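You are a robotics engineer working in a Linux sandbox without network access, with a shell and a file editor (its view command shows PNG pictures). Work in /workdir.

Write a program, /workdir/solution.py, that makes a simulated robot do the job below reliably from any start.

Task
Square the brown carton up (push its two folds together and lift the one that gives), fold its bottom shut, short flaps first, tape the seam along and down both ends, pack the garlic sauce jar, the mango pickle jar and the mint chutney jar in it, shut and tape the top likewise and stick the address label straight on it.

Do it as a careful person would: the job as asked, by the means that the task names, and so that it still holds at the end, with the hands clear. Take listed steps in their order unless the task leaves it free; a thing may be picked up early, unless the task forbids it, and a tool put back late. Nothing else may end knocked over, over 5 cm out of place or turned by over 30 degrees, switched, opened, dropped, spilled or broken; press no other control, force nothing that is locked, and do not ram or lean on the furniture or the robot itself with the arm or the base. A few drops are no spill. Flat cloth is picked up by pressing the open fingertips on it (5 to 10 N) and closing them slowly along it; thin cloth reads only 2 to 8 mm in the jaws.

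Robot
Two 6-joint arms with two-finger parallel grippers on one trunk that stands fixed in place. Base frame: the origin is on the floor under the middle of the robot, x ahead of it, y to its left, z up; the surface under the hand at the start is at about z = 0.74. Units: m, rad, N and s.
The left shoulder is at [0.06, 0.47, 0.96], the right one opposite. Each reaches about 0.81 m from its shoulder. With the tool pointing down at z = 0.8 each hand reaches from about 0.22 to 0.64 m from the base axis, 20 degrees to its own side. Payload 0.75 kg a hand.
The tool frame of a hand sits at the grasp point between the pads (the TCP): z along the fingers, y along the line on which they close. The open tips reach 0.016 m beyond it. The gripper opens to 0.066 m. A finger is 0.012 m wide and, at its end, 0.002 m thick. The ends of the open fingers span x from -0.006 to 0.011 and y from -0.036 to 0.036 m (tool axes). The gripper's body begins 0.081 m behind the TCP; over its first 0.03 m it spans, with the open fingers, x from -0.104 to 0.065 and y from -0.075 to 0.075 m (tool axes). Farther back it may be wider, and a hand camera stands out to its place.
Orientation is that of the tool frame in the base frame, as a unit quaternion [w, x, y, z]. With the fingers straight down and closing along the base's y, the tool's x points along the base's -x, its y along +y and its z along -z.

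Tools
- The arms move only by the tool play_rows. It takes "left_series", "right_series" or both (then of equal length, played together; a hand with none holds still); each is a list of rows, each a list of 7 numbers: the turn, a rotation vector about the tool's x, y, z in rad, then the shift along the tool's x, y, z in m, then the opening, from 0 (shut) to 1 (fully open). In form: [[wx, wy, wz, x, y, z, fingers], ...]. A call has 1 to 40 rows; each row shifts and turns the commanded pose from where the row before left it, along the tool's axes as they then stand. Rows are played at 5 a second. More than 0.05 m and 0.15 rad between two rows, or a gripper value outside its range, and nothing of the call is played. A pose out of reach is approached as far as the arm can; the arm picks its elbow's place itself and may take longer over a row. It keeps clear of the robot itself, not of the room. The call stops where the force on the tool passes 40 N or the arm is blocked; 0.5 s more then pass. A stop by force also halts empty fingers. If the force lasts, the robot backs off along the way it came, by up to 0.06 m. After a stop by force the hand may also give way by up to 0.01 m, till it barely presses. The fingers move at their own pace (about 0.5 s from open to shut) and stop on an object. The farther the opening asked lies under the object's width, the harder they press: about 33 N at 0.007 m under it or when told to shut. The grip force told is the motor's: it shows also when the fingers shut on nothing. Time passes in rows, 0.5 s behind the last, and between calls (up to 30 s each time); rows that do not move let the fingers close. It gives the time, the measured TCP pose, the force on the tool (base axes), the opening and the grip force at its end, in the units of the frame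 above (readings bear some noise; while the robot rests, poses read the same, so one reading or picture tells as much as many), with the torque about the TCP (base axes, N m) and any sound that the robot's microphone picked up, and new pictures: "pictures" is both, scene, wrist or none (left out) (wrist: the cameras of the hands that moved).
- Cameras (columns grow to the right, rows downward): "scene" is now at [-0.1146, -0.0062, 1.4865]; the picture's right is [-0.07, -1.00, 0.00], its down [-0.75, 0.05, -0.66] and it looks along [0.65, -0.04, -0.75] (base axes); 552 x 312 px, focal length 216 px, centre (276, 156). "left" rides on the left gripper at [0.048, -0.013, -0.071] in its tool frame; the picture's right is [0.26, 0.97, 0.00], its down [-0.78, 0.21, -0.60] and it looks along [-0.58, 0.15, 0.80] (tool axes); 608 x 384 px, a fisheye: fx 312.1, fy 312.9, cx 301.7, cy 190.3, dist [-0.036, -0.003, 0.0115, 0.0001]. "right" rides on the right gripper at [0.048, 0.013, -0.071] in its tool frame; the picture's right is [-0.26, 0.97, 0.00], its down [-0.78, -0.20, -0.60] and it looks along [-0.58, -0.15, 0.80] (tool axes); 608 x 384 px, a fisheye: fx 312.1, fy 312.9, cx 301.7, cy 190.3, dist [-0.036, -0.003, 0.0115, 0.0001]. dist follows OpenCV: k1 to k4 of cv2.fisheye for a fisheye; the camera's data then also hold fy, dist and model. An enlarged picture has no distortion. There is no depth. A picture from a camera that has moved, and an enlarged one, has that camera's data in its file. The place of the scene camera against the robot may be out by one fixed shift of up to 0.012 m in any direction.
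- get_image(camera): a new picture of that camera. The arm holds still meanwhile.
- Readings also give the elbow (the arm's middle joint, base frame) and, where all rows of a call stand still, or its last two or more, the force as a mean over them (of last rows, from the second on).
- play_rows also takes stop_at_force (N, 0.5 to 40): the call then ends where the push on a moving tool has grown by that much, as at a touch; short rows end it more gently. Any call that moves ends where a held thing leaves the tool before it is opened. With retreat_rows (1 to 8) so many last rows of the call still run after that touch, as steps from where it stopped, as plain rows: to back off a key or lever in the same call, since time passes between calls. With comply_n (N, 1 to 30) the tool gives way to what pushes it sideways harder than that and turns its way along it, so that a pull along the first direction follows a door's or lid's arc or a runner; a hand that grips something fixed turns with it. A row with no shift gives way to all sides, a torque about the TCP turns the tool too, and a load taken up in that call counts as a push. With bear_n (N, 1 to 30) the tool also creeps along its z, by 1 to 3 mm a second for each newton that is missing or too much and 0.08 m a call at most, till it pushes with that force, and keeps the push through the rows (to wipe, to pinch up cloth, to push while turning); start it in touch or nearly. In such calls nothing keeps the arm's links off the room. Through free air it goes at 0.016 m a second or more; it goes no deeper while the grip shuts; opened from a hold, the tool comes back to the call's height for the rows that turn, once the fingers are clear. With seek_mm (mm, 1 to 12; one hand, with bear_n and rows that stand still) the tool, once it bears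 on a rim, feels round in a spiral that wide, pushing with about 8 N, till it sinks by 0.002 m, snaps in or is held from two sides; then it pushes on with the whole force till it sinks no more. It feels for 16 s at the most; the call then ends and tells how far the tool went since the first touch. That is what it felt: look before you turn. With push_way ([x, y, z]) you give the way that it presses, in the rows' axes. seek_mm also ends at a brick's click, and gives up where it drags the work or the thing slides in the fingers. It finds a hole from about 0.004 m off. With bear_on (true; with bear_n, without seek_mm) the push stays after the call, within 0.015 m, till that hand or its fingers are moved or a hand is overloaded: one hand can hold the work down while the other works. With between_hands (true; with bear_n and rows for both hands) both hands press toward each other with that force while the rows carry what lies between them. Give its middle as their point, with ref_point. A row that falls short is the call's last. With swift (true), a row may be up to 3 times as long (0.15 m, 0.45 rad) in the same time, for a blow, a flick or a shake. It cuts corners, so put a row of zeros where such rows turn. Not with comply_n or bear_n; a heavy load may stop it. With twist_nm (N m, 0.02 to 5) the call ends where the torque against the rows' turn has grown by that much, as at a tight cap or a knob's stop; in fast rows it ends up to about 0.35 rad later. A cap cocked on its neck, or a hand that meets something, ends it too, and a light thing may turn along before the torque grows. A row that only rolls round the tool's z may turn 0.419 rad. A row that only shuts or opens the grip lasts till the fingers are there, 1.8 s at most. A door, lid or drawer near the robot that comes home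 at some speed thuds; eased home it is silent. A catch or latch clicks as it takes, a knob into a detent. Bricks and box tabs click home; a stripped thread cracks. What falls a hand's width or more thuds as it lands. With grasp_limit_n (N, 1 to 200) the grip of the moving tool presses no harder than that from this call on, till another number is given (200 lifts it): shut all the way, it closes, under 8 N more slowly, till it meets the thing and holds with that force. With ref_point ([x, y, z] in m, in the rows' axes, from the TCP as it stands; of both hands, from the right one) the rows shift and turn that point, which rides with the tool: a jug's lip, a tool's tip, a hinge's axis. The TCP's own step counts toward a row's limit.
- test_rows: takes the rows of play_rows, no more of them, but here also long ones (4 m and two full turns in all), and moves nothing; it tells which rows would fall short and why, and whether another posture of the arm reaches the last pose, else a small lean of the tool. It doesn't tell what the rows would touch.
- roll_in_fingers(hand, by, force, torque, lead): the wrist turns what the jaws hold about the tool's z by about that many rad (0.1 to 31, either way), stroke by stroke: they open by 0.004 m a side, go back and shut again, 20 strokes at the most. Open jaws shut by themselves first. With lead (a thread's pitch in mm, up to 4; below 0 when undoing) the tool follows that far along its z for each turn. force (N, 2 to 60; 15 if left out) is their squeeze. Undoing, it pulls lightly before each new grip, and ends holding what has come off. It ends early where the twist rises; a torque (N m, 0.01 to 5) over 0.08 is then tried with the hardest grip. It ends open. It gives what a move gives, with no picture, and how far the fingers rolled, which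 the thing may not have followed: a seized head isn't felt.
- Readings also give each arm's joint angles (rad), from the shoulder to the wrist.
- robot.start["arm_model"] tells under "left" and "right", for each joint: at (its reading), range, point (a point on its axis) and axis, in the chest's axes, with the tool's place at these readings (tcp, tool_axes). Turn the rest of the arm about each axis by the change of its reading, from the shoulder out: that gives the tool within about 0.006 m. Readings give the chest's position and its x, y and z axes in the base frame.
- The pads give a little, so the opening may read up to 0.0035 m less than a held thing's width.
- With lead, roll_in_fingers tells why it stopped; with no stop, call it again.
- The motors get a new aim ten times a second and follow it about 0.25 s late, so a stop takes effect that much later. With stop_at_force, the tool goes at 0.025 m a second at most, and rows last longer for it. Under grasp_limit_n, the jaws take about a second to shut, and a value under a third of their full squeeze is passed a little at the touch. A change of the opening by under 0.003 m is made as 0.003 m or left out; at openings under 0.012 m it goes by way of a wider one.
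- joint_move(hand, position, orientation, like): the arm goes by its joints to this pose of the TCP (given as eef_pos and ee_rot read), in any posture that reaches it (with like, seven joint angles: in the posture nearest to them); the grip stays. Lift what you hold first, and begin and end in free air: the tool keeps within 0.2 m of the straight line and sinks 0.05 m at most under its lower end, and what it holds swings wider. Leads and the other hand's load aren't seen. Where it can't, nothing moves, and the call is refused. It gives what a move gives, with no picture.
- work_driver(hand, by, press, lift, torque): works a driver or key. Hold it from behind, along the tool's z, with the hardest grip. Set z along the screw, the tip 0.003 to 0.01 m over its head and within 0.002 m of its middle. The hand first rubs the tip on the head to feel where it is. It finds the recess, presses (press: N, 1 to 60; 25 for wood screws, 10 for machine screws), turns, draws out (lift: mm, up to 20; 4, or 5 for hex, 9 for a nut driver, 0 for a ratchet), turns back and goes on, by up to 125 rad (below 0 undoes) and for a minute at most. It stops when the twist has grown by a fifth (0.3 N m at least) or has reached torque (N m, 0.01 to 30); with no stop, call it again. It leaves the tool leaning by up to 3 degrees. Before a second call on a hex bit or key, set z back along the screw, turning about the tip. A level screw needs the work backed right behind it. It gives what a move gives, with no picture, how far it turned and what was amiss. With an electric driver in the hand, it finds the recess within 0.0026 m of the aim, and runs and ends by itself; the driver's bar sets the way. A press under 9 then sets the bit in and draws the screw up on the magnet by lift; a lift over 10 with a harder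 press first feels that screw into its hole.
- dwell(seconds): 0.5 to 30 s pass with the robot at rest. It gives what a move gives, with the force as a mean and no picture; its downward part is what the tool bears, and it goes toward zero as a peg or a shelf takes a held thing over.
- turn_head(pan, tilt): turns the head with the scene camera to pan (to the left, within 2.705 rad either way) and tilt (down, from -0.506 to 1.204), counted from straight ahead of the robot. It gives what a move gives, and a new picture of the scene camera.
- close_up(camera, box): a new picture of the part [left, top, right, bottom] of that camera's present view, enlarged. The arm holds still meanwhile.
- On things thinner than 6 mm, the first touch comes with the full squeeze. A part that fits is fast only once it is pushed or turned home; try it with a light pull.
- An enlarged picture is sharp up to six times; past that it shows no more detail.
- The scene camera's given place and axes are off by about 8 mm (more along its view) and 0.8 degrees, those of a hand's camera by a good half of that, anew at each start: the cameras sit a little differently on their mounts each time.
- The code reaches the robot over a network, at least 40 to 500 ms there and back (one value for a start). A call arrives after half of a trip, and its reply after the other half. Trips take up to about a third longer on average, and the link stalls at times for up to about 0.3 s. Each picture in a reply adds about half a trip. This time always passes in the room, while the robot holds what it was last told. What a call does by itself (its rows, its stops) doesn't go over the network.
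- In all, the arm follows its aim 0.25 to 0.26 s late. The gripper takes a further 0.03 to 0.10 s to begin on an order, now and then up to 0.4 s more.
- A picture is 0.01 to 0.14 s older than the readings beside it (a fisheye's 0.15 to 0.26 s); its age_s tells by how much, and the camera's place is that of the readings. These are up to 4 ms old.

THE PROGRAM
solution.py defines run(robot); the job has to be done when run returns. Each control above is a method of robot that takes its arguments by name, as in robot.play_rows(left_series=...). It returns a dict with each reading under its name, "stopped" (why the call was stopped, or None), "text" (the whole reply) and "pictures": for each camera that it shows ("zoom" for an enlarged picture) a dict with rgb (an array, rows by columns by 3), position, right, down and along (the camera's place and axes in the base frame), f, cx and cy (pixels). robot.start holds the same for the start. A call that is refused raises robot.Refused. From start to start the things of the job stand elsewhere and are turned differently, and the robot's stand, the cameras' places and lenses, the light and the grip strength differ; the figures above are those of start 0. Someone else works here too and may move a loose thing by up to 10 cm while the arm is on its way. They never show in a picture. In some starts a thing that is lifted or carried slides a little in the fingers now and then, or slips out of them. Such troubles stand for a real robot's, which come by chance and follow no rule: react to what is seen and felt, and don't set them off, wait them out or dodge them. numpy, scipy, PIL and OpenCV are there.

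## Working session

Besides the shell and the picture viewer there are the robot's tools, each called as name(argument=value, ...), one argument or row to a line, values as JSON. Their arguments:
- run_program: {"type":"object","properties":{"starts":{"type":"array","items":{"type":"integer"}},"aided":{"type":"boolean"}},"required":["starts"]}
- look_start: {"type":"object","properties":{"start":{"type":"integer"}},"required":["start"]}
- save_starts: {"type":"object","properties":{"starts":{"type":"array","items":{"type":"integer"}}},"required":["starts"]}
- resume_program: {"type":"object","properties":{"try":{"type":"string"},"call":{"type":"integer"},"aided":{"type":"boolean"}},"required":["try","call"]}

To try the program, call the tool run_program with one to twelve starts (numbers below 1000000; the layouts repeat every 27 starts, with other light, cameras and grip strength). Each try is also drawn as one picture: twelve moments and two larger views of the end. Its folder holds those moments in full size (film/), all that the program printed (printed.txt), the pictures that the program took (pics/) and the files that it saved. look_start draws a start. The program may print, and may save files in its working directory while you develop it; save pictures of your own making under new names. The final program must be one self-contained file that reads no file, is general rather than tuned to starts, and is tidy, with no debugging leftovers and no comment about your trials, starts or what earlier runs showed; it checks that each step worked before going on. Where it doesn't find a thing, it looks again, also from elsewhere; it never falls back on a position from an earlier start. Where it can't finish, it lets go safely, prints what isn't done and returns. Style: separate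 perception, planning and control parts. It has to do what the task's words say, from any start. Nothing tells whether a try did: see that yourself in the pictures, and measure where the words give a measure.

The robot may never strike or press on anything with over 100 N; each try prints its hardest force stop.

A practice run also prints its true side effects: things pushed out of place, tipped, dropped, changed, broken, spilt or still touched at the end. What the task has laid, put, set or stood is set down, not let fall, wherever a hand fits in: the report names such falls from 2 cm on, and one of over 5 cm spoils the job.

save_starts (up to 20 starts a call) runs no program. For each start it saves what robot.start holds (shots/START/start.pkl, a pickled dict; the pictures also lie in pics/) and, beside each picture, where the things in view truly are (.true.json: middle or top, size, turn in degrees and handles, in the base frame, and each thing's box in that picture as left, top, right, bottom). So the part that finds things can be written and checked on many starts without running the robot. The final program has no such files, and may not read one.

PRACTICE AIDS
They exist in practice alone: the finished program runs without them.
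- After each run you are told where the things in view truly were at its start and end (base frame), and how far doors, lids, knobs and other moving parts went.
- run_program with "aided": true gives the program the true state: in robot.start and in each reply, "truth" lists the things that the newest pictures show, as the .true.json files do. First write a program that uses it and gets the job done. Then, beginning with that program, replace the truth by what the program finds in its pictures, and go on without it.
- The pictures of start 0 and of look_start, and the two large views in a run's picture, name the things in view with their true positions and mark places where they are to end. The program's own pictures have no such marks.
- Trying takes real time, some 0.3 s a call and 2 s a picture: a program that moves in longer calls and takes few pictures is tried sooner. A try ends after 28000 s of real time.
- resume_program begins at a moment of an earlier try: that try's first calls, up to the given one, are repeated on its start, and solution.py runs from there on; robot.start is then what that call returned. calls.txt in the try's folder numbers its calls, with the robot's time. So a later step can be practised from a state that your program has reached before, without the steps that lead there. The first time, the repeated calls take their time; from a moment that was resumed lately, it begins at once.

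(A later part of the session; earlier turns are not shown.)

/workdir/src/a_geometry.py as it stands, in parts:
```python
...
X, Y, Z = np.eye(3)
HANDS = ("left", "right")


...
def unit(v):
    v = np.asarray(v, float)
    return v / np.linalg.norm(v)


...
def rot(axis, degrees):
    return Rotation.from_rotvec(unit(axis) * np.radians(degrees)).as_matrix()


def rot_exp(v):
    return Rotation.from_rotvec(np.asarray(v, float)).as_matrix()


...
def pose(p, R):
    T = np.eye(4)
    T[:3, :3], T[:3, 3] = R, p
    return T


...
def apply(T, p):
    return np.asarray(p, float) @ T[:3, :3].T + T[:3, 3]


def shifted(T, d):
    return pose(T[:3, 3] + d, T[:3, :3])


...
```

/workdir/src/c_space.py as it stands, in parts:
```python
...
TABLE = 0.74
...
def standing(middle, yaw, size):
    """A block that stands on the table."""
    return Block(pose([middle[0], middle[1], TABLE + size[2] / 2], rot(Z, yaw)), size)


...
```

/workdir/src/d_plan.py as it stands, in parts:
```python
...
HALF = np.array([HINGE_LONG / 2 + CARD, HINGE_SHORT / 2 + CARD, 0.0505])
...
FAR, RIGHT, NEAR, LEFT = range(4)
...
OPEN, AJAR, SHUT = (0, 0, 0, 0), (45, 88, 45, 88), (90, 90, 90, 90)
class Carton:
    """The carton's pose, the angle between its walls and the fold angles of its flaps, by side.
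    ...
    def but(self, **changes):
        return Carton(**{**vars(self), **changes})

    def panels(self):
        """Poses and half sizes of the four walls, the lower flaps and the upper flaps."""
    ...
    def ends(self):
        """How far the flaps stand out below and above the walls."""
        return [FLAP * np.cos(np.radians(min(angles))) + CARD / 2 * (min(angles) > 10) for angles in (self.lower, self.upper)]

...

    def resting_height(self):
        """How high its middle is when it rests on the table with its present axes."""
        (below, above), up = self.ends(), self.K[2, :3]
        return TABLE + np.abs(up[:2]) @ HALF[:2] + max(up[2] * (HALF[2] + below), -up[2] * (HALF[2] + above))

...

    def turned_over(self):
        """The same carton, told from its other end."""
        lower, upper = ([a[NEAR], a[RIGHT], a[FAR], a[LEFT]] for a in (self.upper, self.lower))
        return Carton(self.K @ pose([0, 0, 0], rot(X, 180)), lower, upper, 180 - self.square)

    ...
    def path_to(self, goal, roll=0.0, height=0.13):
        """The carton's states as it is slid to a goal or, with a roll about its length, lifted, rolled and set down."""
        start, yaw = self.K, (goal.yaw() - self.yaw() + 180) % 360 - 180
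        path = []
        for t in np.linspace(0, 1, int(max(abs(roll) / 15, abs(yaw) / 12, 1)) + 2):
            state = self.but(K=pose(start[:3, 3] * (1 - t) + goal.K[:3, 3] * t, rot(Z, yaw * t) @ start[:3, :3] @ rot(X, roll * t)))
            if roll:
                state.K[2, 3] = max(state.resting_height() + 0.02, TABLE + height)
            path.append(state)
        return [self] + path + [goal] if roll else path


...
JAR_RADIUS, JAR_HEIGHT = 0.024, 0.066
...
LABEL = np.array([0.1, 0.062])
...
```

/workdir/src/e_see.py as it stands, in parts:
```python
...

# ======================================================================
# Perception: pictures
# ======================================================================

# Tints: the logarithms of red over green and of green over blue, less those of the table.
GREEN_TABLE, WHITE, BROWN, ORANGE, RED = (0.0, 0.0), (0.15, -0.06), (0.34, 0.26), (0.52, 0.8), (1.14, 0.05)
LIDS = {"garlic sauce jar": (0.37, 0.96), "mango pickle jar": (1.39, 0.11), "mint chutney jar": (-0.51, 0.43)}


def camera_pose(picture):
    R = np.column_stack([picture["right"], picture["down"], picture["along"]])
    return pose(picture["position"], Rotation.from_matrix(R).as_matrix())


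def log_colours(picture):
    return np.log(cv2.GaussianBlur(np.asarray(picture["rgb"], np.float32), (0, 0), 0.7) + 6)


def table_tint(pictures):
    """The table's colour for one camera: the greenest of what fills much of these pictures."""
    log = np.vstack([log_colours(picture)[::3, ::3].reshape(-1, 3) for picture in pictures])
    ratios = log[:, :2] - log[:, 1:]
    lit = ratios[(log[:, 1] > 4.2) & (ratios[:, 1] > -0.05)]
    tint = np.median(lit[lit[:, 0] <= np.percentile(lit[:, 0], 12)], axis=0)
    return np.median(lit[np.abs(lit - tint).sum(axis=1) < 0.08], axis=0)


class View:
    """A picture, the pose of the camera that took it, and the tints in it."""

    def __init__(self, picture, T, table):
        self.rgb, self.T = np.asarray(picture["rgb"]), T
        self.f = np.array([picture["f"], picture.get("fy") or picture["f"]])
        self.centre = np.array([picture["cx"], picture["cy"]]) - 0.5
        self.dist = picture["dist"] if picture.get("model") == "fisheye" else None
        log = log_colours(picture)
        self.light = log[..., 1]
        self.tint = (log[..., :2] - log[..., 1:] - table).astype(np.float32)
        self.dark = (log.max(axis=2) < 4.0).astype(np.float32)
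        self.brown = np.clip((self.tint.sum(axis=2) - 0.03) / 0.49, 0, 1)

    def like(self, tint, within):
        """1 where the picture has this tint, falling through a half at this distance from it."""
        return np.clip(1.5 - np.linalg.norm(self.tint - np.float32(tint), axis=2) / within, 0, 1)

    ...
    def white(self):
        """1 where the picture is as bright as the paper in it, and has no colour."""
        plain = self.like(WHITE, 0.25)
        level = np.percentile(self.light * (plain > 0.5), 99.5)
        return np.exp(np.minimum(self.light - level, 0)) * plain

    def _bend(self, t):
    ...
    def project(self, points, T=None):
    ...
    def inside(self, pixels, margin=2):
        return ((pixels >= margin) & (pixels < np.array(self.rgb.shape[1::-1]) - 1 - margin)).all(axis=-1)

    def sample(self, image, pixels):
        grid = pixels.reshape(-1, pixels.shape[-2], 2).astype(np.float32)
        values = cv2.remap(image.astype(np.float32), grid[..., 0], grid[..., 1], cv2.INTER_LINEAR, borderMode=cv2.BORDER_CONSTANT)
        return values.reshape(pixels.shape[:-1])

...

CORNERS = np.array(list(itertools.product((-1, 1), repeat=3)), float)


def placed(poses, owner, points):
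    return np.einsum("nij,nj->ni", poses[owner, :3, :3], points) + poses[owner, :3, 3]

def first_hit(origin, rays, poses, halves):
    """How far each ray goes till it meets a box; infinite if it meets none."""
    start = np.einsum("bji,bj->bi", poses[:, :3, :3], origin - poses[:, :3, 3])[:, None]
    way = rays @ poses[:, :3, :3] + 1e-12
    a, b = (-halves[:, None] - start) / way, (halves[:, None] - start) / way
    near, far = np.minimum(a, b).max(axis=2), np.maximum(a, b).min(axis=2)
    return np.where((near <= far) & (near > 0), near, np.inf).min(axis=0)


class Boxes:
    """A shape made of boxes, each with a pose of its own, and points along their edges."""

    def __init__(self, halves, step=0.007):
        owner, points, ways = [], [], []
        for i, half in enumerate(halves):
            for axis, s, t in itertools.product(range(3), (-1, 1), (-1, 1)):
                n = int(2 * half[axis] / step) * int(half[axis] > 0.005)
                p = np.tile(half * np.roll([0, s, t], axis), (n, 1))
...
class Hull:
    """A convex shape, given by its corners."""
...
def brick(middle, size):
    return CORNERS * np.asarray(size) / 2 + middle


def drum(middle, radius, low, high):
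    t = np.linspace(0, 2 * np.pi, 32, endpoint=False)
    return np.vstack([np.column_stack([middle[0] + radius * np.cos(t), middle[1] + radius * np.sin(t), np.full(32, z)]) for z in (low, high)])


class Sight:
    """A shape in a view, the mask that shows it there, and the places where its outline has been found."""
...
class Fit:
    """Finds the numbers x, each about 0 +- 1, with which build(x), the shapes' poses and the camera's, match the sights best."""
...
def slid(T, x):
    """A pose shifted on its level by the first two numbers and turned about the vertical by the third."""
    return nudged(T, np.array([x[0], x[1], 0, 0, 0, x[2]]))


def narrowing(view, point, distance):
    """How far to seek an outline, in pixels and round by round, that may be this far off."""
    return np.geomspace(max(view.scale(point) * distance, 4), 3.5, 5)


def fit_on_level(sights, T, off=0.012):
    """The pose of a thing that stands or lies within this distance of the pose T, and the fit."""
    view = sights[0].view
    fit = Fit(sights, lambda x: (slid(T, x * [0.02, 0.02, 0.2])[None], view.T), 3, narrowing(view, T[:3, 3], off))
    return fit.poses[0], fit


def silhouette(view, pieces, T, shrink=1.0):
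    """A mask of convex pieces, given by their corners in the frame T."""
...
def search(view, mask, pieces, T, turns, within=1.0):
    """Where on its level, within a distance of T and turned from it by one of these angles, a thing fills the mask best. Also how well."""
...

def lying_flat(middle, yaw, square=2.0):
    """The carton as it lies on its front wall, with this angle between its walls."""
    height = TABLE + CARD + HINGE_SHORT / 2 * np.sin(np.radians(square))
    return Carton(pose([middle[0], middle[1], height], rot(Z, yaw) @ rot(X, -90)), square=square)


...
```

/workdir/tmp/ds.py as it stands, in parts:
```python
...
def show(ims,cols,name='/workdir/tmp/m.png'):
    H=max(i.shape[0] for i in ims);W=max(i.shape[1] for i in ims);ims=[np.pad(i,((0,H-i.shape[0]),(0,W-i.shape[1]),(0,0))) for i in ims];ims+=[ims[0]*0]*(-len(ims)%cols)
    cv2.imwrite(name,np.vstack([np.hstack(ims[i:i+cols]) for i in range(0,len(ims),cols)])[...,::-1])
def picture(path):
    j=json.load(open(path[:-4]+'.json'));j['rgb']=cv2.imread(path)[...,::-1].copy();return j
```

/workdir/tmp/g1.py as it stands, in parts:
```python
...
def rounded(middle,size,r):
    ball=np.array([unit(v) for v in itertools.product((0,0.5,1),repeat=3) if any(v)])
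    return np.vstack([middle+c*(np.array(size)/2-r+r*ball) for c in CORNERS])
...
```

```bash
cd /workdir && cp -r src tmp/src_c9 && python3 - <<'E'
s=open('src/d_plan.py').read()
old=s[s.index("    def resting_height(self):"):s.index("    def turned_over(self):")]
new='''    def corners(self):
        """The corners of each panel."""
        poses, halves = self.panels()
        return np.einsum("nij,nkj->nki", poses[:, :3, :3], CORNERS * halves[:, None]) + poses[:, None, :3, 3]

    def rested(self):
        """The carton raised or lowered till it rests on the table."""
        return self.but(K=shifted(self.K, (TABLE - self.corners()[..., 2].min()) * Z))

    def placed(self, middle, yaw, roll=0.0):
        """The carton at rest at this place, rolled about its length from standing."""
        return self.but(K=pose([middle[0], middle[1], 0], rot(Z, yaw) @ rot(X, roll))).rested()

    def folded(self, side, angle):
        return self.but(upper=[angle if i == side else a for i, a in enumerate(self.upper)])

    def stands(self):
        return self.K[2, 2] > 0.7

    def middle(self):
        return self.K[:3, 3]

'''
s=s.replace(old,new).replace("state.K[2, 3] = max(state.resting_height() + 0.02, TABLE + height)","state.K[2, 3] = max(state.rested().K[2, 3] + 0.02, TABLE + height)")
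open('src/d_plan.py','w').write(s)
s=open('src/a_geometry.py').read()
s=s.replace('HANDS = ("left", "right")\n','CORNERS = np.array(list(itertools.product((-1, 1), repeat=3)), float)\nHANDS = ("left", "right")\nOTHER = {"left": "right", "right": "left"}\n')
open('src/a_geometry.py','w').write(s)
s=open('src/e_see.py').read()
s=s.replace('''CORNERS = np.array(list(itertools.product((-1, 1), repeat=3)), float)


''','')
s=s.replace('''        return np.exp(np.minimum(self.light - level, 0)) * plain
''','''        return np.clip((np.exp(self.light - level) - 0.55) / 0.3, 0, 1) * plain
''')
s=s.replace('''def drum(middle''','''def rounded(middle, size, radius):
    ball = np.array([unit(v) for v in itertools.product((0, 0.5, 1), repeat=3) if any(v)])
    return np.vstack([middle + corner * (np.asarray(size) / 2 - radius + radius * ball) for corner in CORNERS])


def drum(middle''')
old=s[s.index("def lying_flat"):s.index("# ======================================================================\n# Perception: calibration")]
new='''# ======================================================================
# Perception: the things of the job
# ======================================================================

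class Look:
    """How a thing looks: its convex pieces in its own frame, and the mask of a view that shows them."""

    def __init__(self, name, pieces, mask, turns=True):
        self.name, self.pieces, self.mask, self.turns = name, pieces, mask, turns
        self.size = np.abs(np.vstack(pieces)).max()

    def sights(self, view):
        mask = self.mask(view)
        return [Sight(view, Hull(corners), mask, dark_hides=False) for corners in self.pieces]

    def find(self, view, T, within, turn):
        """Its pose within this distance and this turn of T, or None."""
        turns = np.linspace(-turn, turn, 2 * (turn // 7) + 1) if self.turns else [0]
        U, score = search(view, self.mask(view), self.pieces, T, turns, within)
        if score < 0.4:
            return None
        U, fit = fit_on_level(self.sights(view), U)
        return None if fit.share < 0.5 else U if self.turns else pose(U[:3, 3], T[:3, :3])


def closed(mask, size):
    return cv2.morphologyEx(mask, cv2.MORPH_CLOSE, np.ones((size, size), np.uint8))


BOARD_SIZE, FEEDER_SIZE = np.array([0.23, 0.11, 0.009]), np.array([0.118, 0.12, 0.075])
JAR_LOOKS = {name: Look(name, [drum((0, 0), 0.02, 0.0525, JAR_HEIGHT)], lambda view, tint=tint: view.like(tint, 0.4), turns=False)
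             for name, tint in LIDS.items()}
GUN_LOOK = Look("tape gun", [drum((0.0375, 0.0075), 0.037, 0.0228, 0.023), rounded([-0.088, -0.017, 0], (0.129, 0.0205, 0.032), 0.004)], View.red)
LABEL_LOOK = Look("address label", [brick((0, 0, 0), (*LABEL, 0.0002))], lambda view: closed(view.white(), 5))
BOARD_LOOK = Look("board", [brick(BOARD_SIZE[2] / 2 * Z, BOARD_SIZE)], lambda view: view.like(BROWN, 0.2))
LEAFLET_LOOK = Look("leaflet", [np.array([[x, y, z] for x, z in ((0, 0), (0.153, 0.265)) for y in (-0.21, 0.21)])], lambda view: closed(view.white(), 9))


def find_edge(view):
    """How far ahead the table begins."""
    xs, green = np.arange(0.15, 0.5, 0.002), view.like(GREEN_TABLE, 0.1) * (1 - view.dark)
    lines = view.sample(green, view.project(np.array([[[x, y, TABLE] for x in xs] for y in np.linspace(-0.3, 0.3, 25)])))
    return float(np.median(xs[np.cumsum(0.5 - lines, axis=1)[:, :100].argmax(axis=1)]))


def find_gun_in_hand(view, tool, grip):
    """The tool's pose in the frame of the gun that it holds about so, or None."""
    def held(x):
        return np.linalg.inv(grip @ pose(x[:3] * [0.01, 0.001, 0.01], rot_exp(x[3:] * [0.02, 0.15, 0.02])))

    fit = Fit(GUN_LOOK.sights(view), lambda x: ((tool @ np.linalg.inv(held(x)))[None], view.T), 6, (40, 25, 14, 8, 5, 4))
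    return fit


def lying_flat(middle, yaw, square=2.0):
    """The carton as it lies on its front wall, with this angle between its walls."""
    return Carton(np.eye(4), square=square).placed(middle, yaw, -90)


def search_carton(view, carton, within, turns):
    """Where a carton of this shape fills the brown of a view best, and how well."""
    K, score = search(view, view.like(BROWN, 0.22), carton.but(K=np.eye(4)).corners(), carton.K, turns, within)
    return carton.but(K=K), score


def fit_carton(view, carton, off=0.02):
    """The carton whose outline matches the view, from one that is this far off; also the share of the outline that is found."""
    def state(x):
        flaps = dict(lower=carton.lower + 2 * x[4:8] * (min(carton.lower) < 45), upper=carton.upper + 4 * x[8:]) if len(x) > 4 else {}
        return carton.but(K=slid(carton.K, x[:3] * [0.02, 0.02, 0.2]), square=carton.square + 8 * x[3], **flaps).rested()

    sight = Sight(view, Boxes(carton.panels()[1]), view.brown)
    fit = Fit([sight], lambda x: (state(x).panels()[0], view.T), 12 if carton.stands() else 4, narrowing(view, carton.middle(), off))
    return state(fit.x).but(lower=carton.lower), fit.share


def find_flaps(view, carton):
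    """The carton with each upper flap at the angle where the picture shows its free edges best; a hidden flap stays as it is."""
    steps = np.hypot(*np.gradient(view.light))
    edges = cv2.GaussianBlur(np.tanh(cv2.dilate(steps, np.ones((3, 3), np.uint8)) / 0.05), (0, 0), 1.0)
    t = np.linspace(-0.95, 0.95, 24)
    rim = np.vstack([np.column_stack([t, 0 * t, 0 * t + 1])] + [np.column_stack([0 * t[::2] + s, 0 * t[::2], t[::2]]) for s in (-1, 1)])

    def support(side, angle):
        poses, halves = carton.folded(side, angle).panels()
        points = apply(poses[8 + side], rim * halves[8 + side])
        rays, others = points - view.T[:3, 3], np.arange(12) != 8 + side
        lengths, pixels = np.linalg.norm(rays, axis=1), view.project(points)
        seen = first_hit(view.T[:3, 3], rays / lengths[:, None], poses[others], halves[others]) > lengths - 0.002
        return ((view.sample(edges, pixels) - 0.45) * seen * view.inside(pixels)).sum() - 0.01 * abs(angle - carton.upper[side])

    for side in (NEAR, FAR, LEFT, RIGHT) * 2:
        carton = carton.folded(side, max(np.arange(-10, 96, 2.0), key=lambda angle: support(side, angle)))
    return carton


'''
s=s.replace(old,new)
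open('src/e_see.py','w').write(s)
E
grep -n "zoom" runs/055_start0/calls.txt | head -3; for r in 046 047 055 064 068 071 072 077; do echo $r $(ls runs/${r}_start0/pics | grep "zoom.png" | tr '\n' ' '); done; grep -h "sq=" runs/046_start0/printed.txt runs/055_start0/printed.txt | cut -c1-120 | tail -32
```

```text
046 098_zoom.png 106_zoom.png 109_zoom.png 113_zoom.png 116_zoom.png 126_zoom.png
047 137_zoom.png 143_zoom.png 148_zoom.png 159_zoom.png
055 096_zoom.png 101_zoom.png 119_zoom.png 130_zoom.png 138_zoom.png 152_zoom.png 162_zoom.png 165_zoom.png 169_zoom.png
064 177_zoom.png 187_zoom.png 194_zoom.png 198_zoom.png 204_zoom.png 210_zoom.png 223_zoom.png 229_zoom.png 236_zoom.png
068 229_zoom.png 235_zoom.png 243_zoom.png 246_zoom.png 249_zoom.png
071 245_zoom.png 259_zoom.png 271_zoom.png
072 260_zoom.png 272_zoom.png 286_zoom.png 287_zoom.png 305_zoom.png 319_zoom.png 320_zoom.png 342_zoom.png 358_zoom.png 359_zoom.png 378_zoom.png
077 444_zoom.png 454_zoom.png 460_zoom.png 500_zoom.png 509_zoom.png 512_zoom.png 515_zoom.png
0 sq=85.7 bb=-1.2 lb=1.5 C[0.337, -0.08, 0.862] y-80 t90 l e[-1  1  1] F[-9  8  2] r e[ 4 -1 -1] F[ 3 -1  0]
(10, 10) sq=88.8 bb=-1.2 lb=7.5 rb=7.5 C[0.338, -0.086, 0.861] y-79 t90 l e[-1  2  3] F[ 0  3 -8] r e[ 5 -3  0] F[ 0 -4 
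(20, 20) sq=88.8 bb=-1.2 lb=17 rb=15.9 C[0.338, -0.086, 0.861] y-79 t90 l e[2 2 6] F[-2  7 -6] r e[ 6 -6  2] F[ 0 -5 -6]
(45, 45) sq=88.8 bb=-1.2 lb=41.2 rb=42.3 C[0.338, -0.086, 0.861] y-79 t90 l e[0 2 4] F[-9 11  2] r e[ 6 -5  3] F[ 0 -4 -
(90, 90) sq=88.8 bb=-1.2 lb=85.2 rb=88.3 C[0.338, -0.085, 0.861] y-79 t90 l e[ 0 -1  5] F[-12  18  -1] r e[ 6 -2  3] F[-
(110, 110) sq=88.6 bb=-1.2 lb=101.9 rb=102.6 C[0.337, -0.085, 0.861] y-79 t90 l e[ 0 -2  7] F[ 4 -4 14] r e[ 6 -1  7] F[
(135, 110) sq=88.6 bb=-1.2 lb=101.6 rb=102.7 C[0.337, -0.085, 0.861] y-79 t90 l e[ 0 -7 26] F[  7 -14  11] r e[ 5 -2  8]
(150, 110) sq=88.6 bb=-1.2 lb=102.5 rb=102.7 C[0.336, -0.085, 0.861] y-79 t90 l e[  0 -10  36] F[ 13 -24  17] r e[ 5 -1 
(110, 90) sq=90.4 bb=-1.1 fb=1.3 lb=92 rb=86.1 C[0.338, -0.088, 0.861] y-79 t90 l e[ 0  0 16] F[-7 12 -5] r e[ 3 -2  6] 
(80, 60) sq=89.7 bb=-1.1 fb=1.3 ft=1.5 lb=74.6 rb=60.9 C[0.338, -0.089, 0.861] y-80 t90 l e[0 0 5] F[  8 -13  -2] r e[ 4
(50, 30) sq=89.7 bb=-1.1 fb=1.3 lb=59.8 rb=59.9 C[0.338, -0.089, 0.861] y-80 t90 l e[0 0 3] F[ 12 -14  -1] r e[ 3 -1  1]
later sq=89.7 bb=-1.1 fb=1.3 lb=59.8 rb=59.9 C[0.338, -0.089, 0.861] y-80 t90 l e[1 2 4] F[ 6 -8 -1] r e[ 1 -1 -1] F[-1 
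shorts sq=89.3 bb=-1.2 lb=98.1 rb=99.5 C[0.335, -0.086, 0.861] y-79 t90 l e[-1 -1  3] F[1 1 7] r e[4 1 3] F[4 1 9]
up sq=89.5 bb=-1.2 lb=52.1 rb=53 C[0.335, -0.085, 0.861] y-80 t90 l e[ 2 -1  4] F[-2  2 -7] r e[ 2 -2  0] F[ 0  0 -8]
1 sq=89.5 bb=-1.2 ft=1.6 lb=52.8 rb=55.1 C[0.335, -0.085, 0.861] y-80 t90 l e[0 1 4] F[ 2 -1  6] r e[-2 -1  4] F[-7 -3  
2 sq=89.2 bb=-1.2 ft=1.2 lb=92.5 rb=97.3 C[0.335, -0.085, 0.861] y-80 t90 l e[-1  1  7] F[1 0 5] r e[ 0  2 11] F[3 2 8]
3 sq=88.3 bb=9.5 fb=7.2 lb=99.8 rb=98.3 C[0.336, -0.087, 0.861] y-78 t90 l e[-6  0  3] F[-12  10   3] r e[ 3  0 10] F[23
4 sq=90.9 bb=15.8 fb=15 lb=99.6 rb=98.7 C[0.332, -0.091, 0.861] y-82 t90 l e[-16  -7   6] F[-19   9   6] r e[ 7 -2 10] F
5 sq=92.6 bb=35.5 fb=30.3 lb=99.6 rb=92.8 C[0.337, -0.08, 0.861] y-94 t90 l e[-17  -7   7] F[-19   9   5] r e[10 -4 15] 
insist sq=92.6 bb=52.2 fb=33.6 lb=99.8 rb=90.9 C[0.351, -0.076, 0.861] y-97 t90 l e[-18  -8   6] F[-19   8   4] r e[ 7 -
6 sq=89.3 bb=30.6 bt=1.2 fb=14.9 lb=84 rb=89.4 C[0.351, -0.071, 0.861] y-94 t90 l e[3 3 8] F[ 10 -10  -2] r e[-1  1 10] 
7 sq=89.2 bb=23.4 fb=14.9 lb=81 rb=84 C[0.35, -0.071, 0.861] y-94 t90 l e[0 4 3] F[  8 -11  -4] r e[-3  0  8] F[-2  0 -8
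8 sq=89.2 bb=23.2 fb=14.4 lb=80.9 rb=83.9 C[0.347, -0.072, 0.861] y-93 t90 l e[1 4 3] F[-1 -1 -8] r e[-4  0  6] F[-2  0 
1 sq=89.2 bb=23 fb=14.4 lb=80.8 rb=83.9 C[0.347, -0.072, 0.862] y-93 t90 l e[1 2 2] F[-11  13  -2] r e[-1  0  3] F[21 11
2 sq=89.8 bb=24.7 fb=22.1 ft=1.1 lb=82.1 rb=83.1 C[0.347, -0.079, 0.861] y-95 t90 l e[-13  -6   9] F[-16  12   3] r e[11
3 sq=89.9 bb=37.2 fb=36.8 ft=1.5 lb=85.2 rb=85.2 C[0.345, -0.077, 0.861] y-96 t90 l e[-11  -7  11] F[-12   5   6] r e[ 8
4 sq=89.5 bb=56 bt=1.2 fb=54 lb=87.3 rb=87.5 C[0.347, -0.075, 0.861] y-96 t90 l e[-6 -5 12] F[-2 -5  9] r e[ 5 -2 13] F[
5 sq=89.4 bb=68.4 fb=73.2 lb=88.7 rb=88.4 C[0.346, -0.075, 0.861] y-96 t90 l e[-3 -4  9] F[-4  1  6] r e[ 3  1 15] F[17 
6 sq=87.2 bb=90 fb=86.1 lb=89.7 rb=89.7 C[0.347, -0.072, 0.861] y-96 t90 l e[-1 -3 11] F[ 2 -6  9] r e[2 1 8] F[ 3  1 11
7 sq=87.4 bb=46.9 bt=1.2 fb=44.7 lb=88.4 rb=88.5 C[0.348, -0.071, 0.861] y-96 t90 l e[3 3 3] F[ 0  1 -8] r e[ 0 -3  0] F
home sq=87.4 bb=46.9 fb=44.7 rb=88.5 C[0.348, -0.071, 0.861] y-96 t90 l e[-3  4 -2] F[ 8 -4  6] r e[ 0  0 -2] F[8 4 5]
```

```bash
cd /workdir/tmp && cat >> ds.py <<'E'
def draw(v,c,scale=1,col=(0,255,255)):
    poses,halves=c.panels();B=Boxes(halves,0.004);W,px,_=B.edges(v,poses);d=W-v.T[:3,3];n=np.linalg.norm(d,axis=1)
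    im=cv2.resize(v.rgb,None,fx=scale,fy=scale,interpolation=cv2.INTER_AREA).copy()
    for x,y in ((px[first_hit(v.T[:3,3],d/n[:,None],poses,halves)>n-0.001]+0.5)*scale-0.5).round().astype(int):
        if 0<=x<im.shape[1] and 0<=y<im.shape[0]:im[y,x]=col
    return im
E
cat > f1.py <<'E'
from ds import *
import time
cases=[('073_start0/pics/392',SHUT,OPEN,(0.38,-0.06,-88)),('073_start0/pics/398',SHUT,OPEN,(0.38,-0.06,-88)),('073_start0/pics/412',SHUT,(0,55,0,55),(0.38,-0.06,-88)),('073_start0/pics/427',SHUT,(20,80,20,80),(0.38,-0.06,-108)),('073_start0/pics/442',SHUT,SHUT,(0.395,-0.115,-39)),
('055_start0/pics/101',OPEN,OPEN,(0.41,-0.07,-80)),('055_start0/pics/138',OPEN,(0,55,0,55),(0.41,-0.07,-80)),('055_start0/pics/169',OPEN,(20,80,20,80),(0.41,-0.07,-96)),('077_start0/pics/509',SHUT,AJAR,(0.395,-0.115,-39))]
ims=[]
for f,lo,up,(x,y,yaw) in cases:
    t0=time.time();p=picture(f'/workdir/runs/{f}_zoom.png');v=View(p,camera_pose(p),table_tint([p]));c=Carton(np.eye(4),lo,up,88.).placed((x,y),yaw)
    c,s=search_carton(v,c,0.06,range(-24,25,6));c,sh=fit_carton(v,c);c=find_flaps(v,c);u=np.array(c.upper);c,sh2=fit_carton(v,c,0.008);c=find_flaps(v,c)
    print(f,'%.2f %.2f %.2f'%(s,sh,sh2),c.middle(),'%.1f sq %.1f'%(c.yaw(),c.square),u.round(),np.round(c.upper),'%.1fs'%(time.time()-t0));ims.append(draw(v,c,0.8))
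show(ims,3)
E
python3 f1.py
```

```text
073_start0/pics/392 0.83 0.79 0.65 [ 0.3693 -0.0558  0.7923] -89.0 sq 87.5 [42.  0. -2.  2.] [42.  0. -2.  2.] 0.8s
073_start0/pics/398 0.82 0.64 0.43 [ 0.3695 -0.0558  0.7923] -89.0 sq 87.2 [42. 46. -2.  2.] [42. 44. -2.  2.] 0.8s
073_start0/pics/412 0.85 0.89 0.58 [ 0.3666 -0.0616  0.7923] -108.1 sq 86.9 [40.  4. 20. 88.] [90.  4. 18. 10.] 0.7s
073_start0/pics/427 0.81 0.59 0.87 [ 0.3658 -0.0622  0.7923] -108.5 sq 87.3 [44. 92. 46. 92.] [44. 92. 48. 92.] 0.7s
073_start0/pics/442 0.82 0.75 0.87 [ 0.381  -0.1333  0.7923] -41.8 sq 89.0 [44. 90. 42. 74.] [42. 88. 42. 74.] 0.6s
055_start0/pics/101 0.77 0.59 0.71 [ 0.3928 -0.0672  0.861 ] -78.4 sq 92.3 [ 0. 54.  0. 52.] [-2. 52.  2. -2.] 0.6s
055_start0/pics/138 0.75 0.44 0.68 [ 0.4152 -0.0715  0.861 ] -93.4 sq 89.8 [28. 82.  6.  6.] [28. 84.  8.  6.] 0.7s
055_start0/pics/169 0.77 0.73 0.58 [ 0.409  -0.0758  0.861 ] -96.1 sq 91.9 [70. 10. 46. 10.] [70.  8. 46. 10.] 0.9s
077_start0/pics/509 0.68 0.69 0.61 [ 0.3801 -0.1304  0.7923] -42.2 sq 89.4 [24. 36. 22. 76.] [26. 40. 22. 80.] 0.8s
```

View /workdir/tmp/m.png

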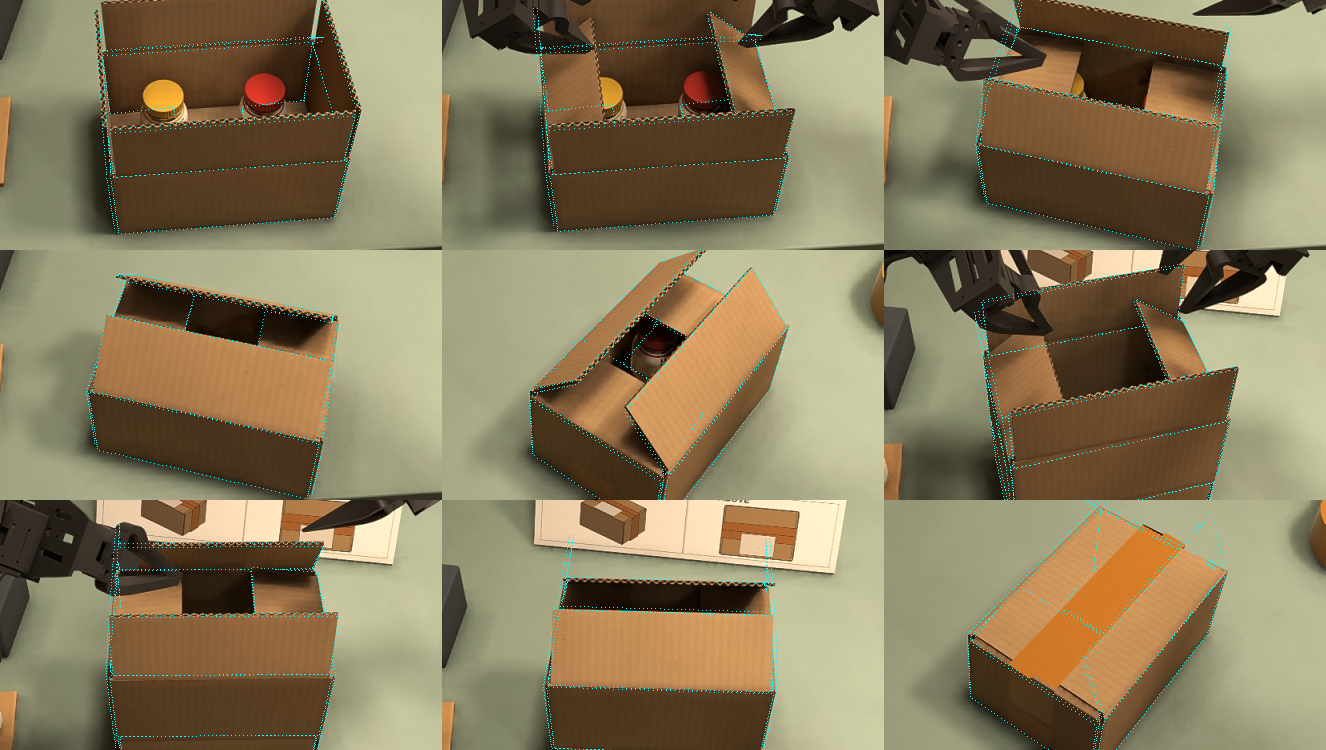

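```bash
cd /workdir && python3 - <<'E'
s=open('src/e_see.py').read()
old=s[s.index("def find_flaps"):s.index("# ======================================================================\n# Perception: calibration")]
new='''def find_flaps(view, carton):
    """The carton with its upper flaps at the angles that part the picture into the most evenly lit faces."""
    top = apply(carton.K, brick((HALF[2] + 0.03) * Z, (2 * HALF[0] + 0.03, 2 * HALF[1] + 0.03, 0.09)))
    pixels = np.argwhere(silhouette(view, [top], np.eye(4))[::2, ::2])[:, ::-1] * 2
    light, brown, dark = (image[pixels[:, 1], pixels[:, 0]] for image in (view.light, view.like(BROWN, 0.3), view.dark))
    rays, origin, foreign = view.rays(pixels), view.T[:3, 3], (1 - brown) * (1 - dark)

    def faces(state, panel):
        poses, halves = state.panels()
        near, far = slabs(origin, rays, poses[[panel]], halves[[panel]])
        return np.where(near[0].max(axis=1) <= far[0].min(axis=1), near[0].max(axis=1), np.inf), 1 + 3 * panel + near[0].argmax(axis=1)

    def unevenness(layers):
        depth, face = np.full(len(rays), np.inf), np.zeros(len(rays), int)
        for distance, which in layers:
            depth, face = np.minimum(depth, distance), np.where(distance < depth, which, face)
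        card = (face > 0) * (1 - foreign)
        means = np.bincount(face, light * card) / (np.bincount(face, card) + 1e-6)
        cost = card * np.minimum(np.abs(light - means[face]), 0.4) + 0.4 * np.where(face > 0, foreign * (face > 24), brown)
        return cost.mean(), (depth, face)

    walls = unevenness([faces(carton, panel) for panel in range(8)])[1]
    angles = np.arange(-6, 93, 3.0)
    flaps = [[faces(carton.folded(side, angle), 8 + side) for angle in angles] for side in range(4)]
    results = []
    for guess in (carton.upper, OPEN, (0, 51, 0, 51), AJAR):
        picks = [int(np.abs(angles - angle).argmin()) for angle in guess]
        for side in (NEAR, FAR, LEFT, RIGHT) * 2:
            rest = unevenness([walls] + [flaps[i][picks[i]] for i in range(4) if i != side])[1]
            held = side % 2 and max(angles[picks[FAR]], angles[picks[NEAR]]) > 12
            costs = [unevenness([rest, layer])[0] + (held and angle < 75) + 1e-5 * abs(angle - carton.upper[side]) for layer, angle in zip(flaps[side], angles)]
            picks[side] = int(np.argmin(costs))
        results.append((min(costs), picks))
    return carton.but(upper=angles[min(results)[1]])


'''
s=s.replace(old,new)
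old=s[s.index("def first_hit"):s.index("class Boxes")]
new='''def slabs(origin, rays, poses, halves):
    """How far each ray goes till it comes between each pair of faces of each box, and till it leaves them."""
    start = np.einsum("bji,bj->bi", poses[:, :3, :3], origin - poses[:, :3, 3])[:, None]
    way = rays @ poses[:, :3, :3] + 1e-12
    a, b = (-halves[:, None] - start) / way, (halves[:, None] - start) / way
    return np.minimum(a, b), np.maximum(a, b)


def first_hit(origin, rays, poses, halves):
    """How far each ray goes till it meets a box; infinite if it meets none."""
    near, far = slabs(origin, rays, poses, halves)
    near, far = near.max(axis=2), far.min(axis=2)
    return np.where((near <= far) & (near > 0), near, np.inf).min(axis=0)


'''
s=s.replace(old,new)
open('src/e_see.py','w').write(s)
E
cd tmp; python3 f1.py
```

```text
073_start0/pics/392 0.83 0.79 0.53 [ 0.3693 -0.0558  0.7923] -89.0 sq 87.6 [-6. 45. -3. 15.] [-6. 45. -3. 15.] 2.9s
073_start0/pics/398 0.82 0.64 0.68 [ 0.3695 -0.0563  0.7923] -89.1 sq 87.7 [-6. 45.  0. 48.] [ 6. 45.  0. 48.] 2.8s
073_start0/pics/412 0.85 0.89 0.89 [ 0.3665 -0.0619  0.7923] -108.4 sq 87.3 [15. 90. 21. 81.] [15. 90. 21. 81.] 2.9s
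073_start0/pics/427 0.81 0.59 0.91 [ 0.3658 -0.0622  0.7923] -108.5 sq 87.4 [69. 81. 48. 81.] [69. 81. 51. 81.] 2.8s
073_start0/pics/442 0.82 0.75 0.87 [ 0.3809 -0.1333  0.7923] -41.8 sq 89.0 [45. 87. 39. 84.] [42. 87. 42. 84.] 2.7s
055_start0/pics/101 0.77 0.59 0.72 [ 0.3925 -0.0672  0.861 ] -78.0 sq 92.5 [ 6. 24.  0. 57.] [ 3. 24.  3. 57.] 2.8s
055_start0/pics/138 0.75 0.44 0.67 [ 0.415  -0.0714  0.861 ] -93.5 sq 89.9 [30. 90.  6. 90.] [27. 90.  9. 90.] 2.4s
055_start0/pics/169 0.77 0.73 0.73 [ 0.4089 -0.0754  0.861 ] -95.8 sq 92.2 [69. 84. 90. 84.] [69. 84. 90. 84.] 2.9s
077_start0/pics/509 0.68 0.69 0.73 [ 0.3792 -0.1309  0.7923] -42.3 sq 89.2 [27. 75. -6. 90.] [27. 75. -6. 90.] 2.6s
```

View /workdir/tmp/m.png

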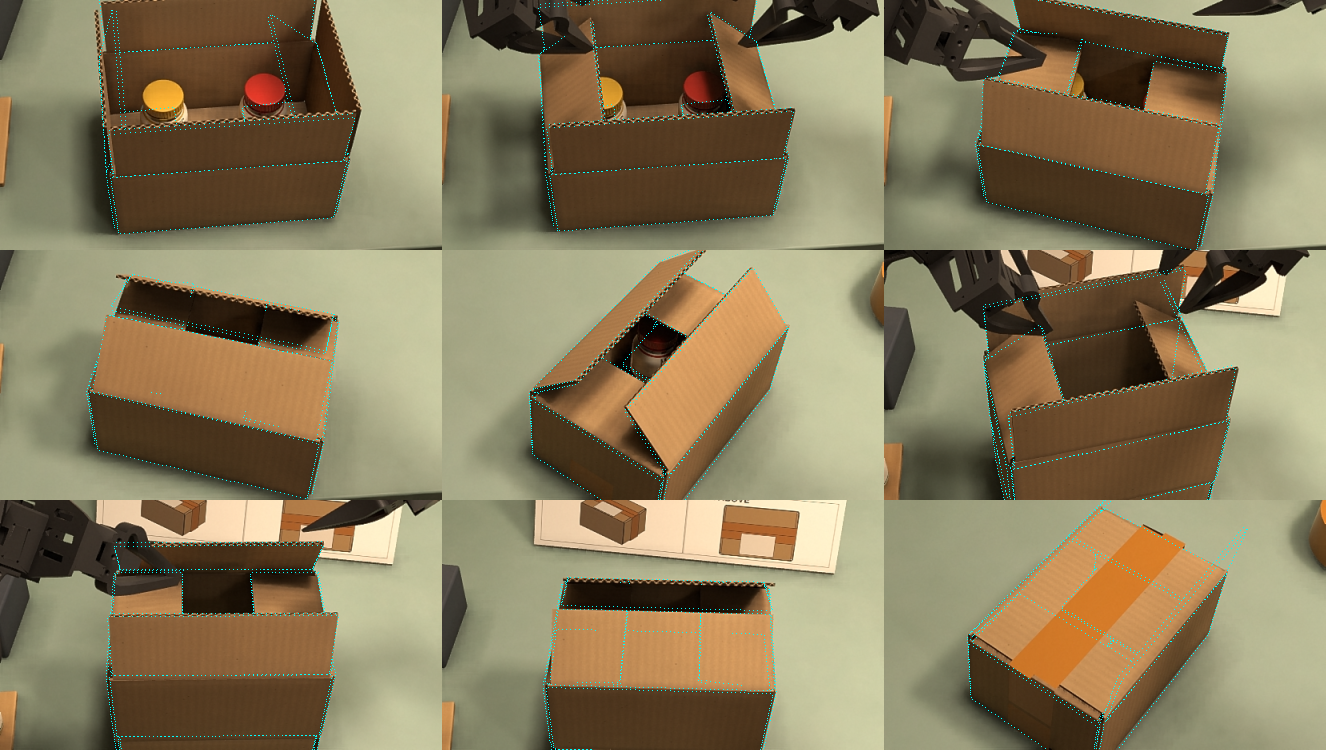

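```bash
cd /workdir/tmp && cat > f2.py <<'E'
from ds import *
ims=[]
for f in ('073_start0/pics/392','073_start0/pics/398','073_start0/pics/427','073_start0/pics/442','055_start0/pics/169','077_start0/pics/509'):
    p=picture(f'/workdir/runs/{f}_zoom.png');p['rgb']=cv2.resize(cv2.resize(p['rgb'],None,fx=0.8,fy=0.8,interpolation=cv2.INTER_AREA),(552,312)) if 0 else p['rgb'];v=View(p,camera_pose(p),table_tint([p]))
    t=np.sqrt(np.maximum(cv2.cornerMinEigenVal(v.light,5),0));print(np.percentile(t,[50,90,97,99,99.9]))
    ims.append(cv2.resize(np.uint8(np.clip(t/0.08,0,1)*255),None,fx=0.8,fy=0.8,interpolation=cv2.INTER_AREA)[...,None].repeat(3,2))
show(ims,3)
E
python3 f2.py
```

```text
[0.0071 0.0253 0.1645 0.2754 0.4026]
[0.0081 0.0333 0.1645 0.2684 0.4501]
[0.0042 0.0203 0.0509 0.2305 0.4245]
[0.0037 0.0175 0.0863 0.2569 0.4549]
[0.0048 0.0239 0.0641 0.2224 0.4136]
[0.0035 0.0119 0.021  0.0447 0.307 ]
```

View /workdir/tmp/m.png

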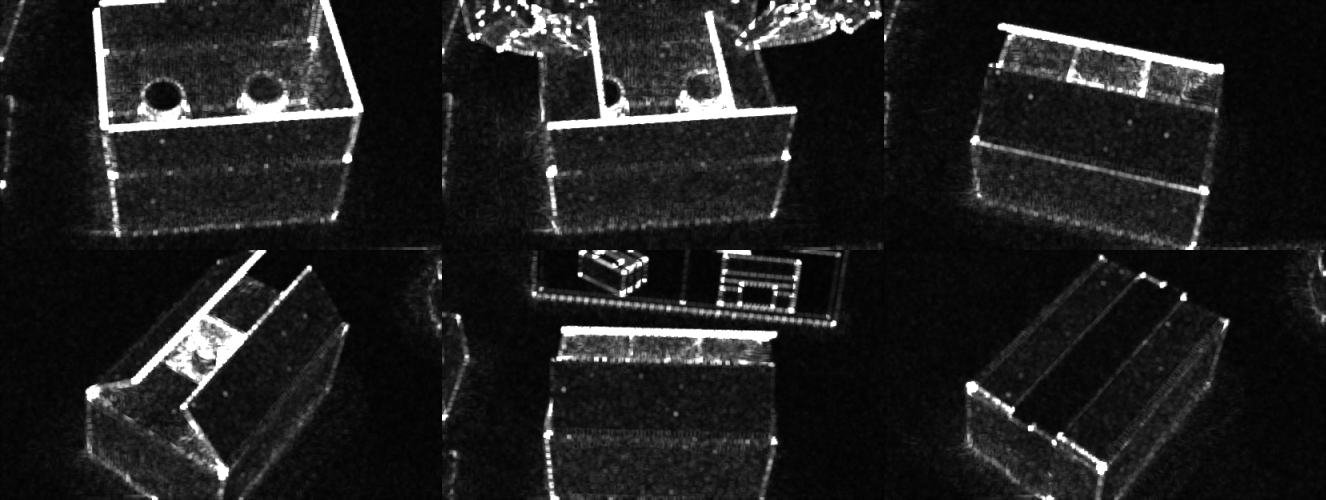

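```bash
cd /workdir && python3 - <<'E'
s=open('src/e_see.py').read()
old=s[s.index("def find_flaps"):s.index("# ======================================================================\n# Perception: calibration")]
new='''def find_flaps(view, carton):
    """The carton with its upper flaps where the corrugation shows on their ends. Where none shows, an end is turned away or hidden."""
    grain = np.sqrt(np.maximum(cv2.cornerMinEigenVal(np.log(np.exp(view.light) + 12), 5), 0))
    ridges = np.tanh(cv2.morphologyEx(grain, cv2.MORPH_TOPHAT, np.ones((13, 13), np.uint8)) / 0.12)
    end = np.linspace([-0.9, 0, 1], [0.9, 0, 1], 30)

    def support(side, angle):
        poses, halves = carton.folded(side, angle).panels()
        points = apply(poses[8 + side], end * halves[8 + side])
        rays, others = points - view.T[:3, 3], np.arange(12) != 8 + side
        lengths, pixels = np.linalg.norm(rays, axis=1), view.project(points)
        rays /= lengths[:, None]
        seen = view.inside(pixels) & (first_hit(view.T[:3, 3], rays, poses[others], halves[others]) > lengths)
        facing = -rays @ poses[8 + side, :3, 2]
        score = (view.sample(ridges, pixels) * (facing > 0.05) - 0.35 * np.clip(facing / 0.3, 0.4 * (facing > 0.05), 1)) * seen
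        return score.mean() - 0.002 * abs(angle - expected[side])

    expected = carton.upper
    for side in (NEAR, FAR, LEFT, RIGHT) * 2:
        carton = carton.folded(side, max(np.arange(-8, 91, 2.0), key=lambda angle: support(side, angle)))
    return carton


'''
s=s.replace(old,new)
old=s[s.index("def slabs"):s.index("class Boxes")]
new='''def first_hit(origin, rays, poses, halves):
    """How far each ray goes till it meets a box; infinite if it meets none."""
    start = np.einsum("bji,bj->bi", poses[:, :3, :3], origin - poses[:, :3, 3])[:, None]
    way = rays @ poses[:, :3, :3] + 1e-12
    a, b = (-halves[:, None] - start) / way, (halves[:, None] - start) / way
    near, far = np.minimum(a, b).max(axis=2), np.maximum(a, b).min(axis=2)
    return np.where((near <= far) & (near > 0), near, np.inf).min(axis=0)


'''
s=s.replace(old,new)
open('src/e_see.py','w').write(s)
E
cd tmp; python3 - <<'E'
s=open('f1.py').read()
s=s.replace("ims=[]","""cases+=[('073_start0/pics/392',SHUT,(0,55,0,55),(0.38,-0.06,-88)),('073_start0/pics/398',SHUT,(20,80,20,80),(0.38,-0.06,-88)),('073_start0/pics/412',SHUT,AJAR,(0.38,-0.06,-108)),
('073_start0/pics/412',SHUT,(20,80,20,80),(0.38,-0.06,-108)),('073_start0/pics/427',SHUT,AJAR,(0.38,-0.06,-108)),('077_start0/pics/509',SHUT,SHUT,(0.395,-0.115,-39))]
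ims=[]""").replace("show(ims,3)","show(ims[:9],3)")
open('f1.py','w').write(s)
E
python3 f1.py
```

```text
073_start0/pics/392 0.83 0.79 0.79 [ 0.3693 -0.0561  0.7923] -89.0 sq 87.7 [2. 0. 0. 2.] [2. 0. 0. 2.] 0.6s
073_start0/pics/398 0.82 0.64 0.68 [ 0.3695 -0.0563  0.7923] -89.1 sq 87.7 [-6. 46.  0. 48.] [-2. 46.  0. 48.] 0.6s
073_start0/pics/412 0.85 0.89 0.89 [ 0.3665 -0.0619  0.7923] -108.4 sq 87.3 [16. 82. 20. 88.] [16. 82. 20. 88.] 0.6s
073_start0/pics/427 0.81 0.59 0.86 [ 0.3658 -0.0622  0.7923] -108.5 sq 87.3 [44. 82. 48. 88.] [44. 82. 48. 88.] 0.6s
073_start0/pics/442 0.82 0.75 0.87 [ 0.381  -0.1333  0.7923] -41.8 sq 89.0 [44. 90. 46. 90.] [44. 90. 46. 90.] 0.6s
055_start0/pics/101 0.77 0.59 0.71 [ 0.3928 -0.0672  0.861 ] -78.4 sq 92.3 [ 0. 54.  0. 56.] [-2. 54.  4. 58.] 0.6s
055_start0/pics/138 0.75 0.44 0.67 [ 0.415  -0.0715  0.861 ] -93.5 sq 89.9 [28. 80.  8. 82.] [28. 86. 10. 82.] 0.6s
055_start0/pics/169 0.77 0.73 0.80 [ 0.4085 -0.0758  0.861 ] -95.9 sq 92.0 [46. 84. 46. 84.] [46. 84. 48. 84.] 0.6s
077_start0/pics/509 0.68 0.69 0.81 [ 0.3796 -0.1307  0.7923] -42.2 sq 89.3 [86. 88. 70. 88.] [88. 88. 80. 88.] 0.6s
073_start0/pics/392 0.83 0.63 0.79 [ 0.3693 -0.0561  0.7923] -89.0 sq 87.7 [2. 0. 0. 2.] [2. 0. 0. 2.] 0.7s
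073_start0/pics/398 0.81 0.64 0.65 [ 0.3695 -0.0562  0.7923] -89.1 sq 87.6 [ 0. 46.  0. 48.] [ 0. 46.  0. 50.] 0.7s
073_start0/pics/412 0.73 0.61 0.90 [ 0.3665 -0.0619  0.7923] -108.4 sq 87.3 [16. 82. 20. 88.] [16. 82. 20. 88.] 0.6s
073_start0/pics/412 0.87 0.89 0.89 [ 0.3665 -0.0619  0.7923] -108.4 sq 87.3 [16. 82. 20. 88.] [16. 82. 20. 88.] 0.6s
073_start0/pics/427 0.92 0.88 0.88 [ 0.3658 -0.0621  0.7923] -108.5 sq 87.3 [44. 82. 48. 88.] [44. 82. 48. 88.] 0.6s
077_start0/pics/509 0.70 0.81 0.82 [ 0.3796 -0.1307  0.7923] -42.1 sq 89.2 [90. 90. 80. 90.] [90. 90. 80. 90.] 0.6s
```

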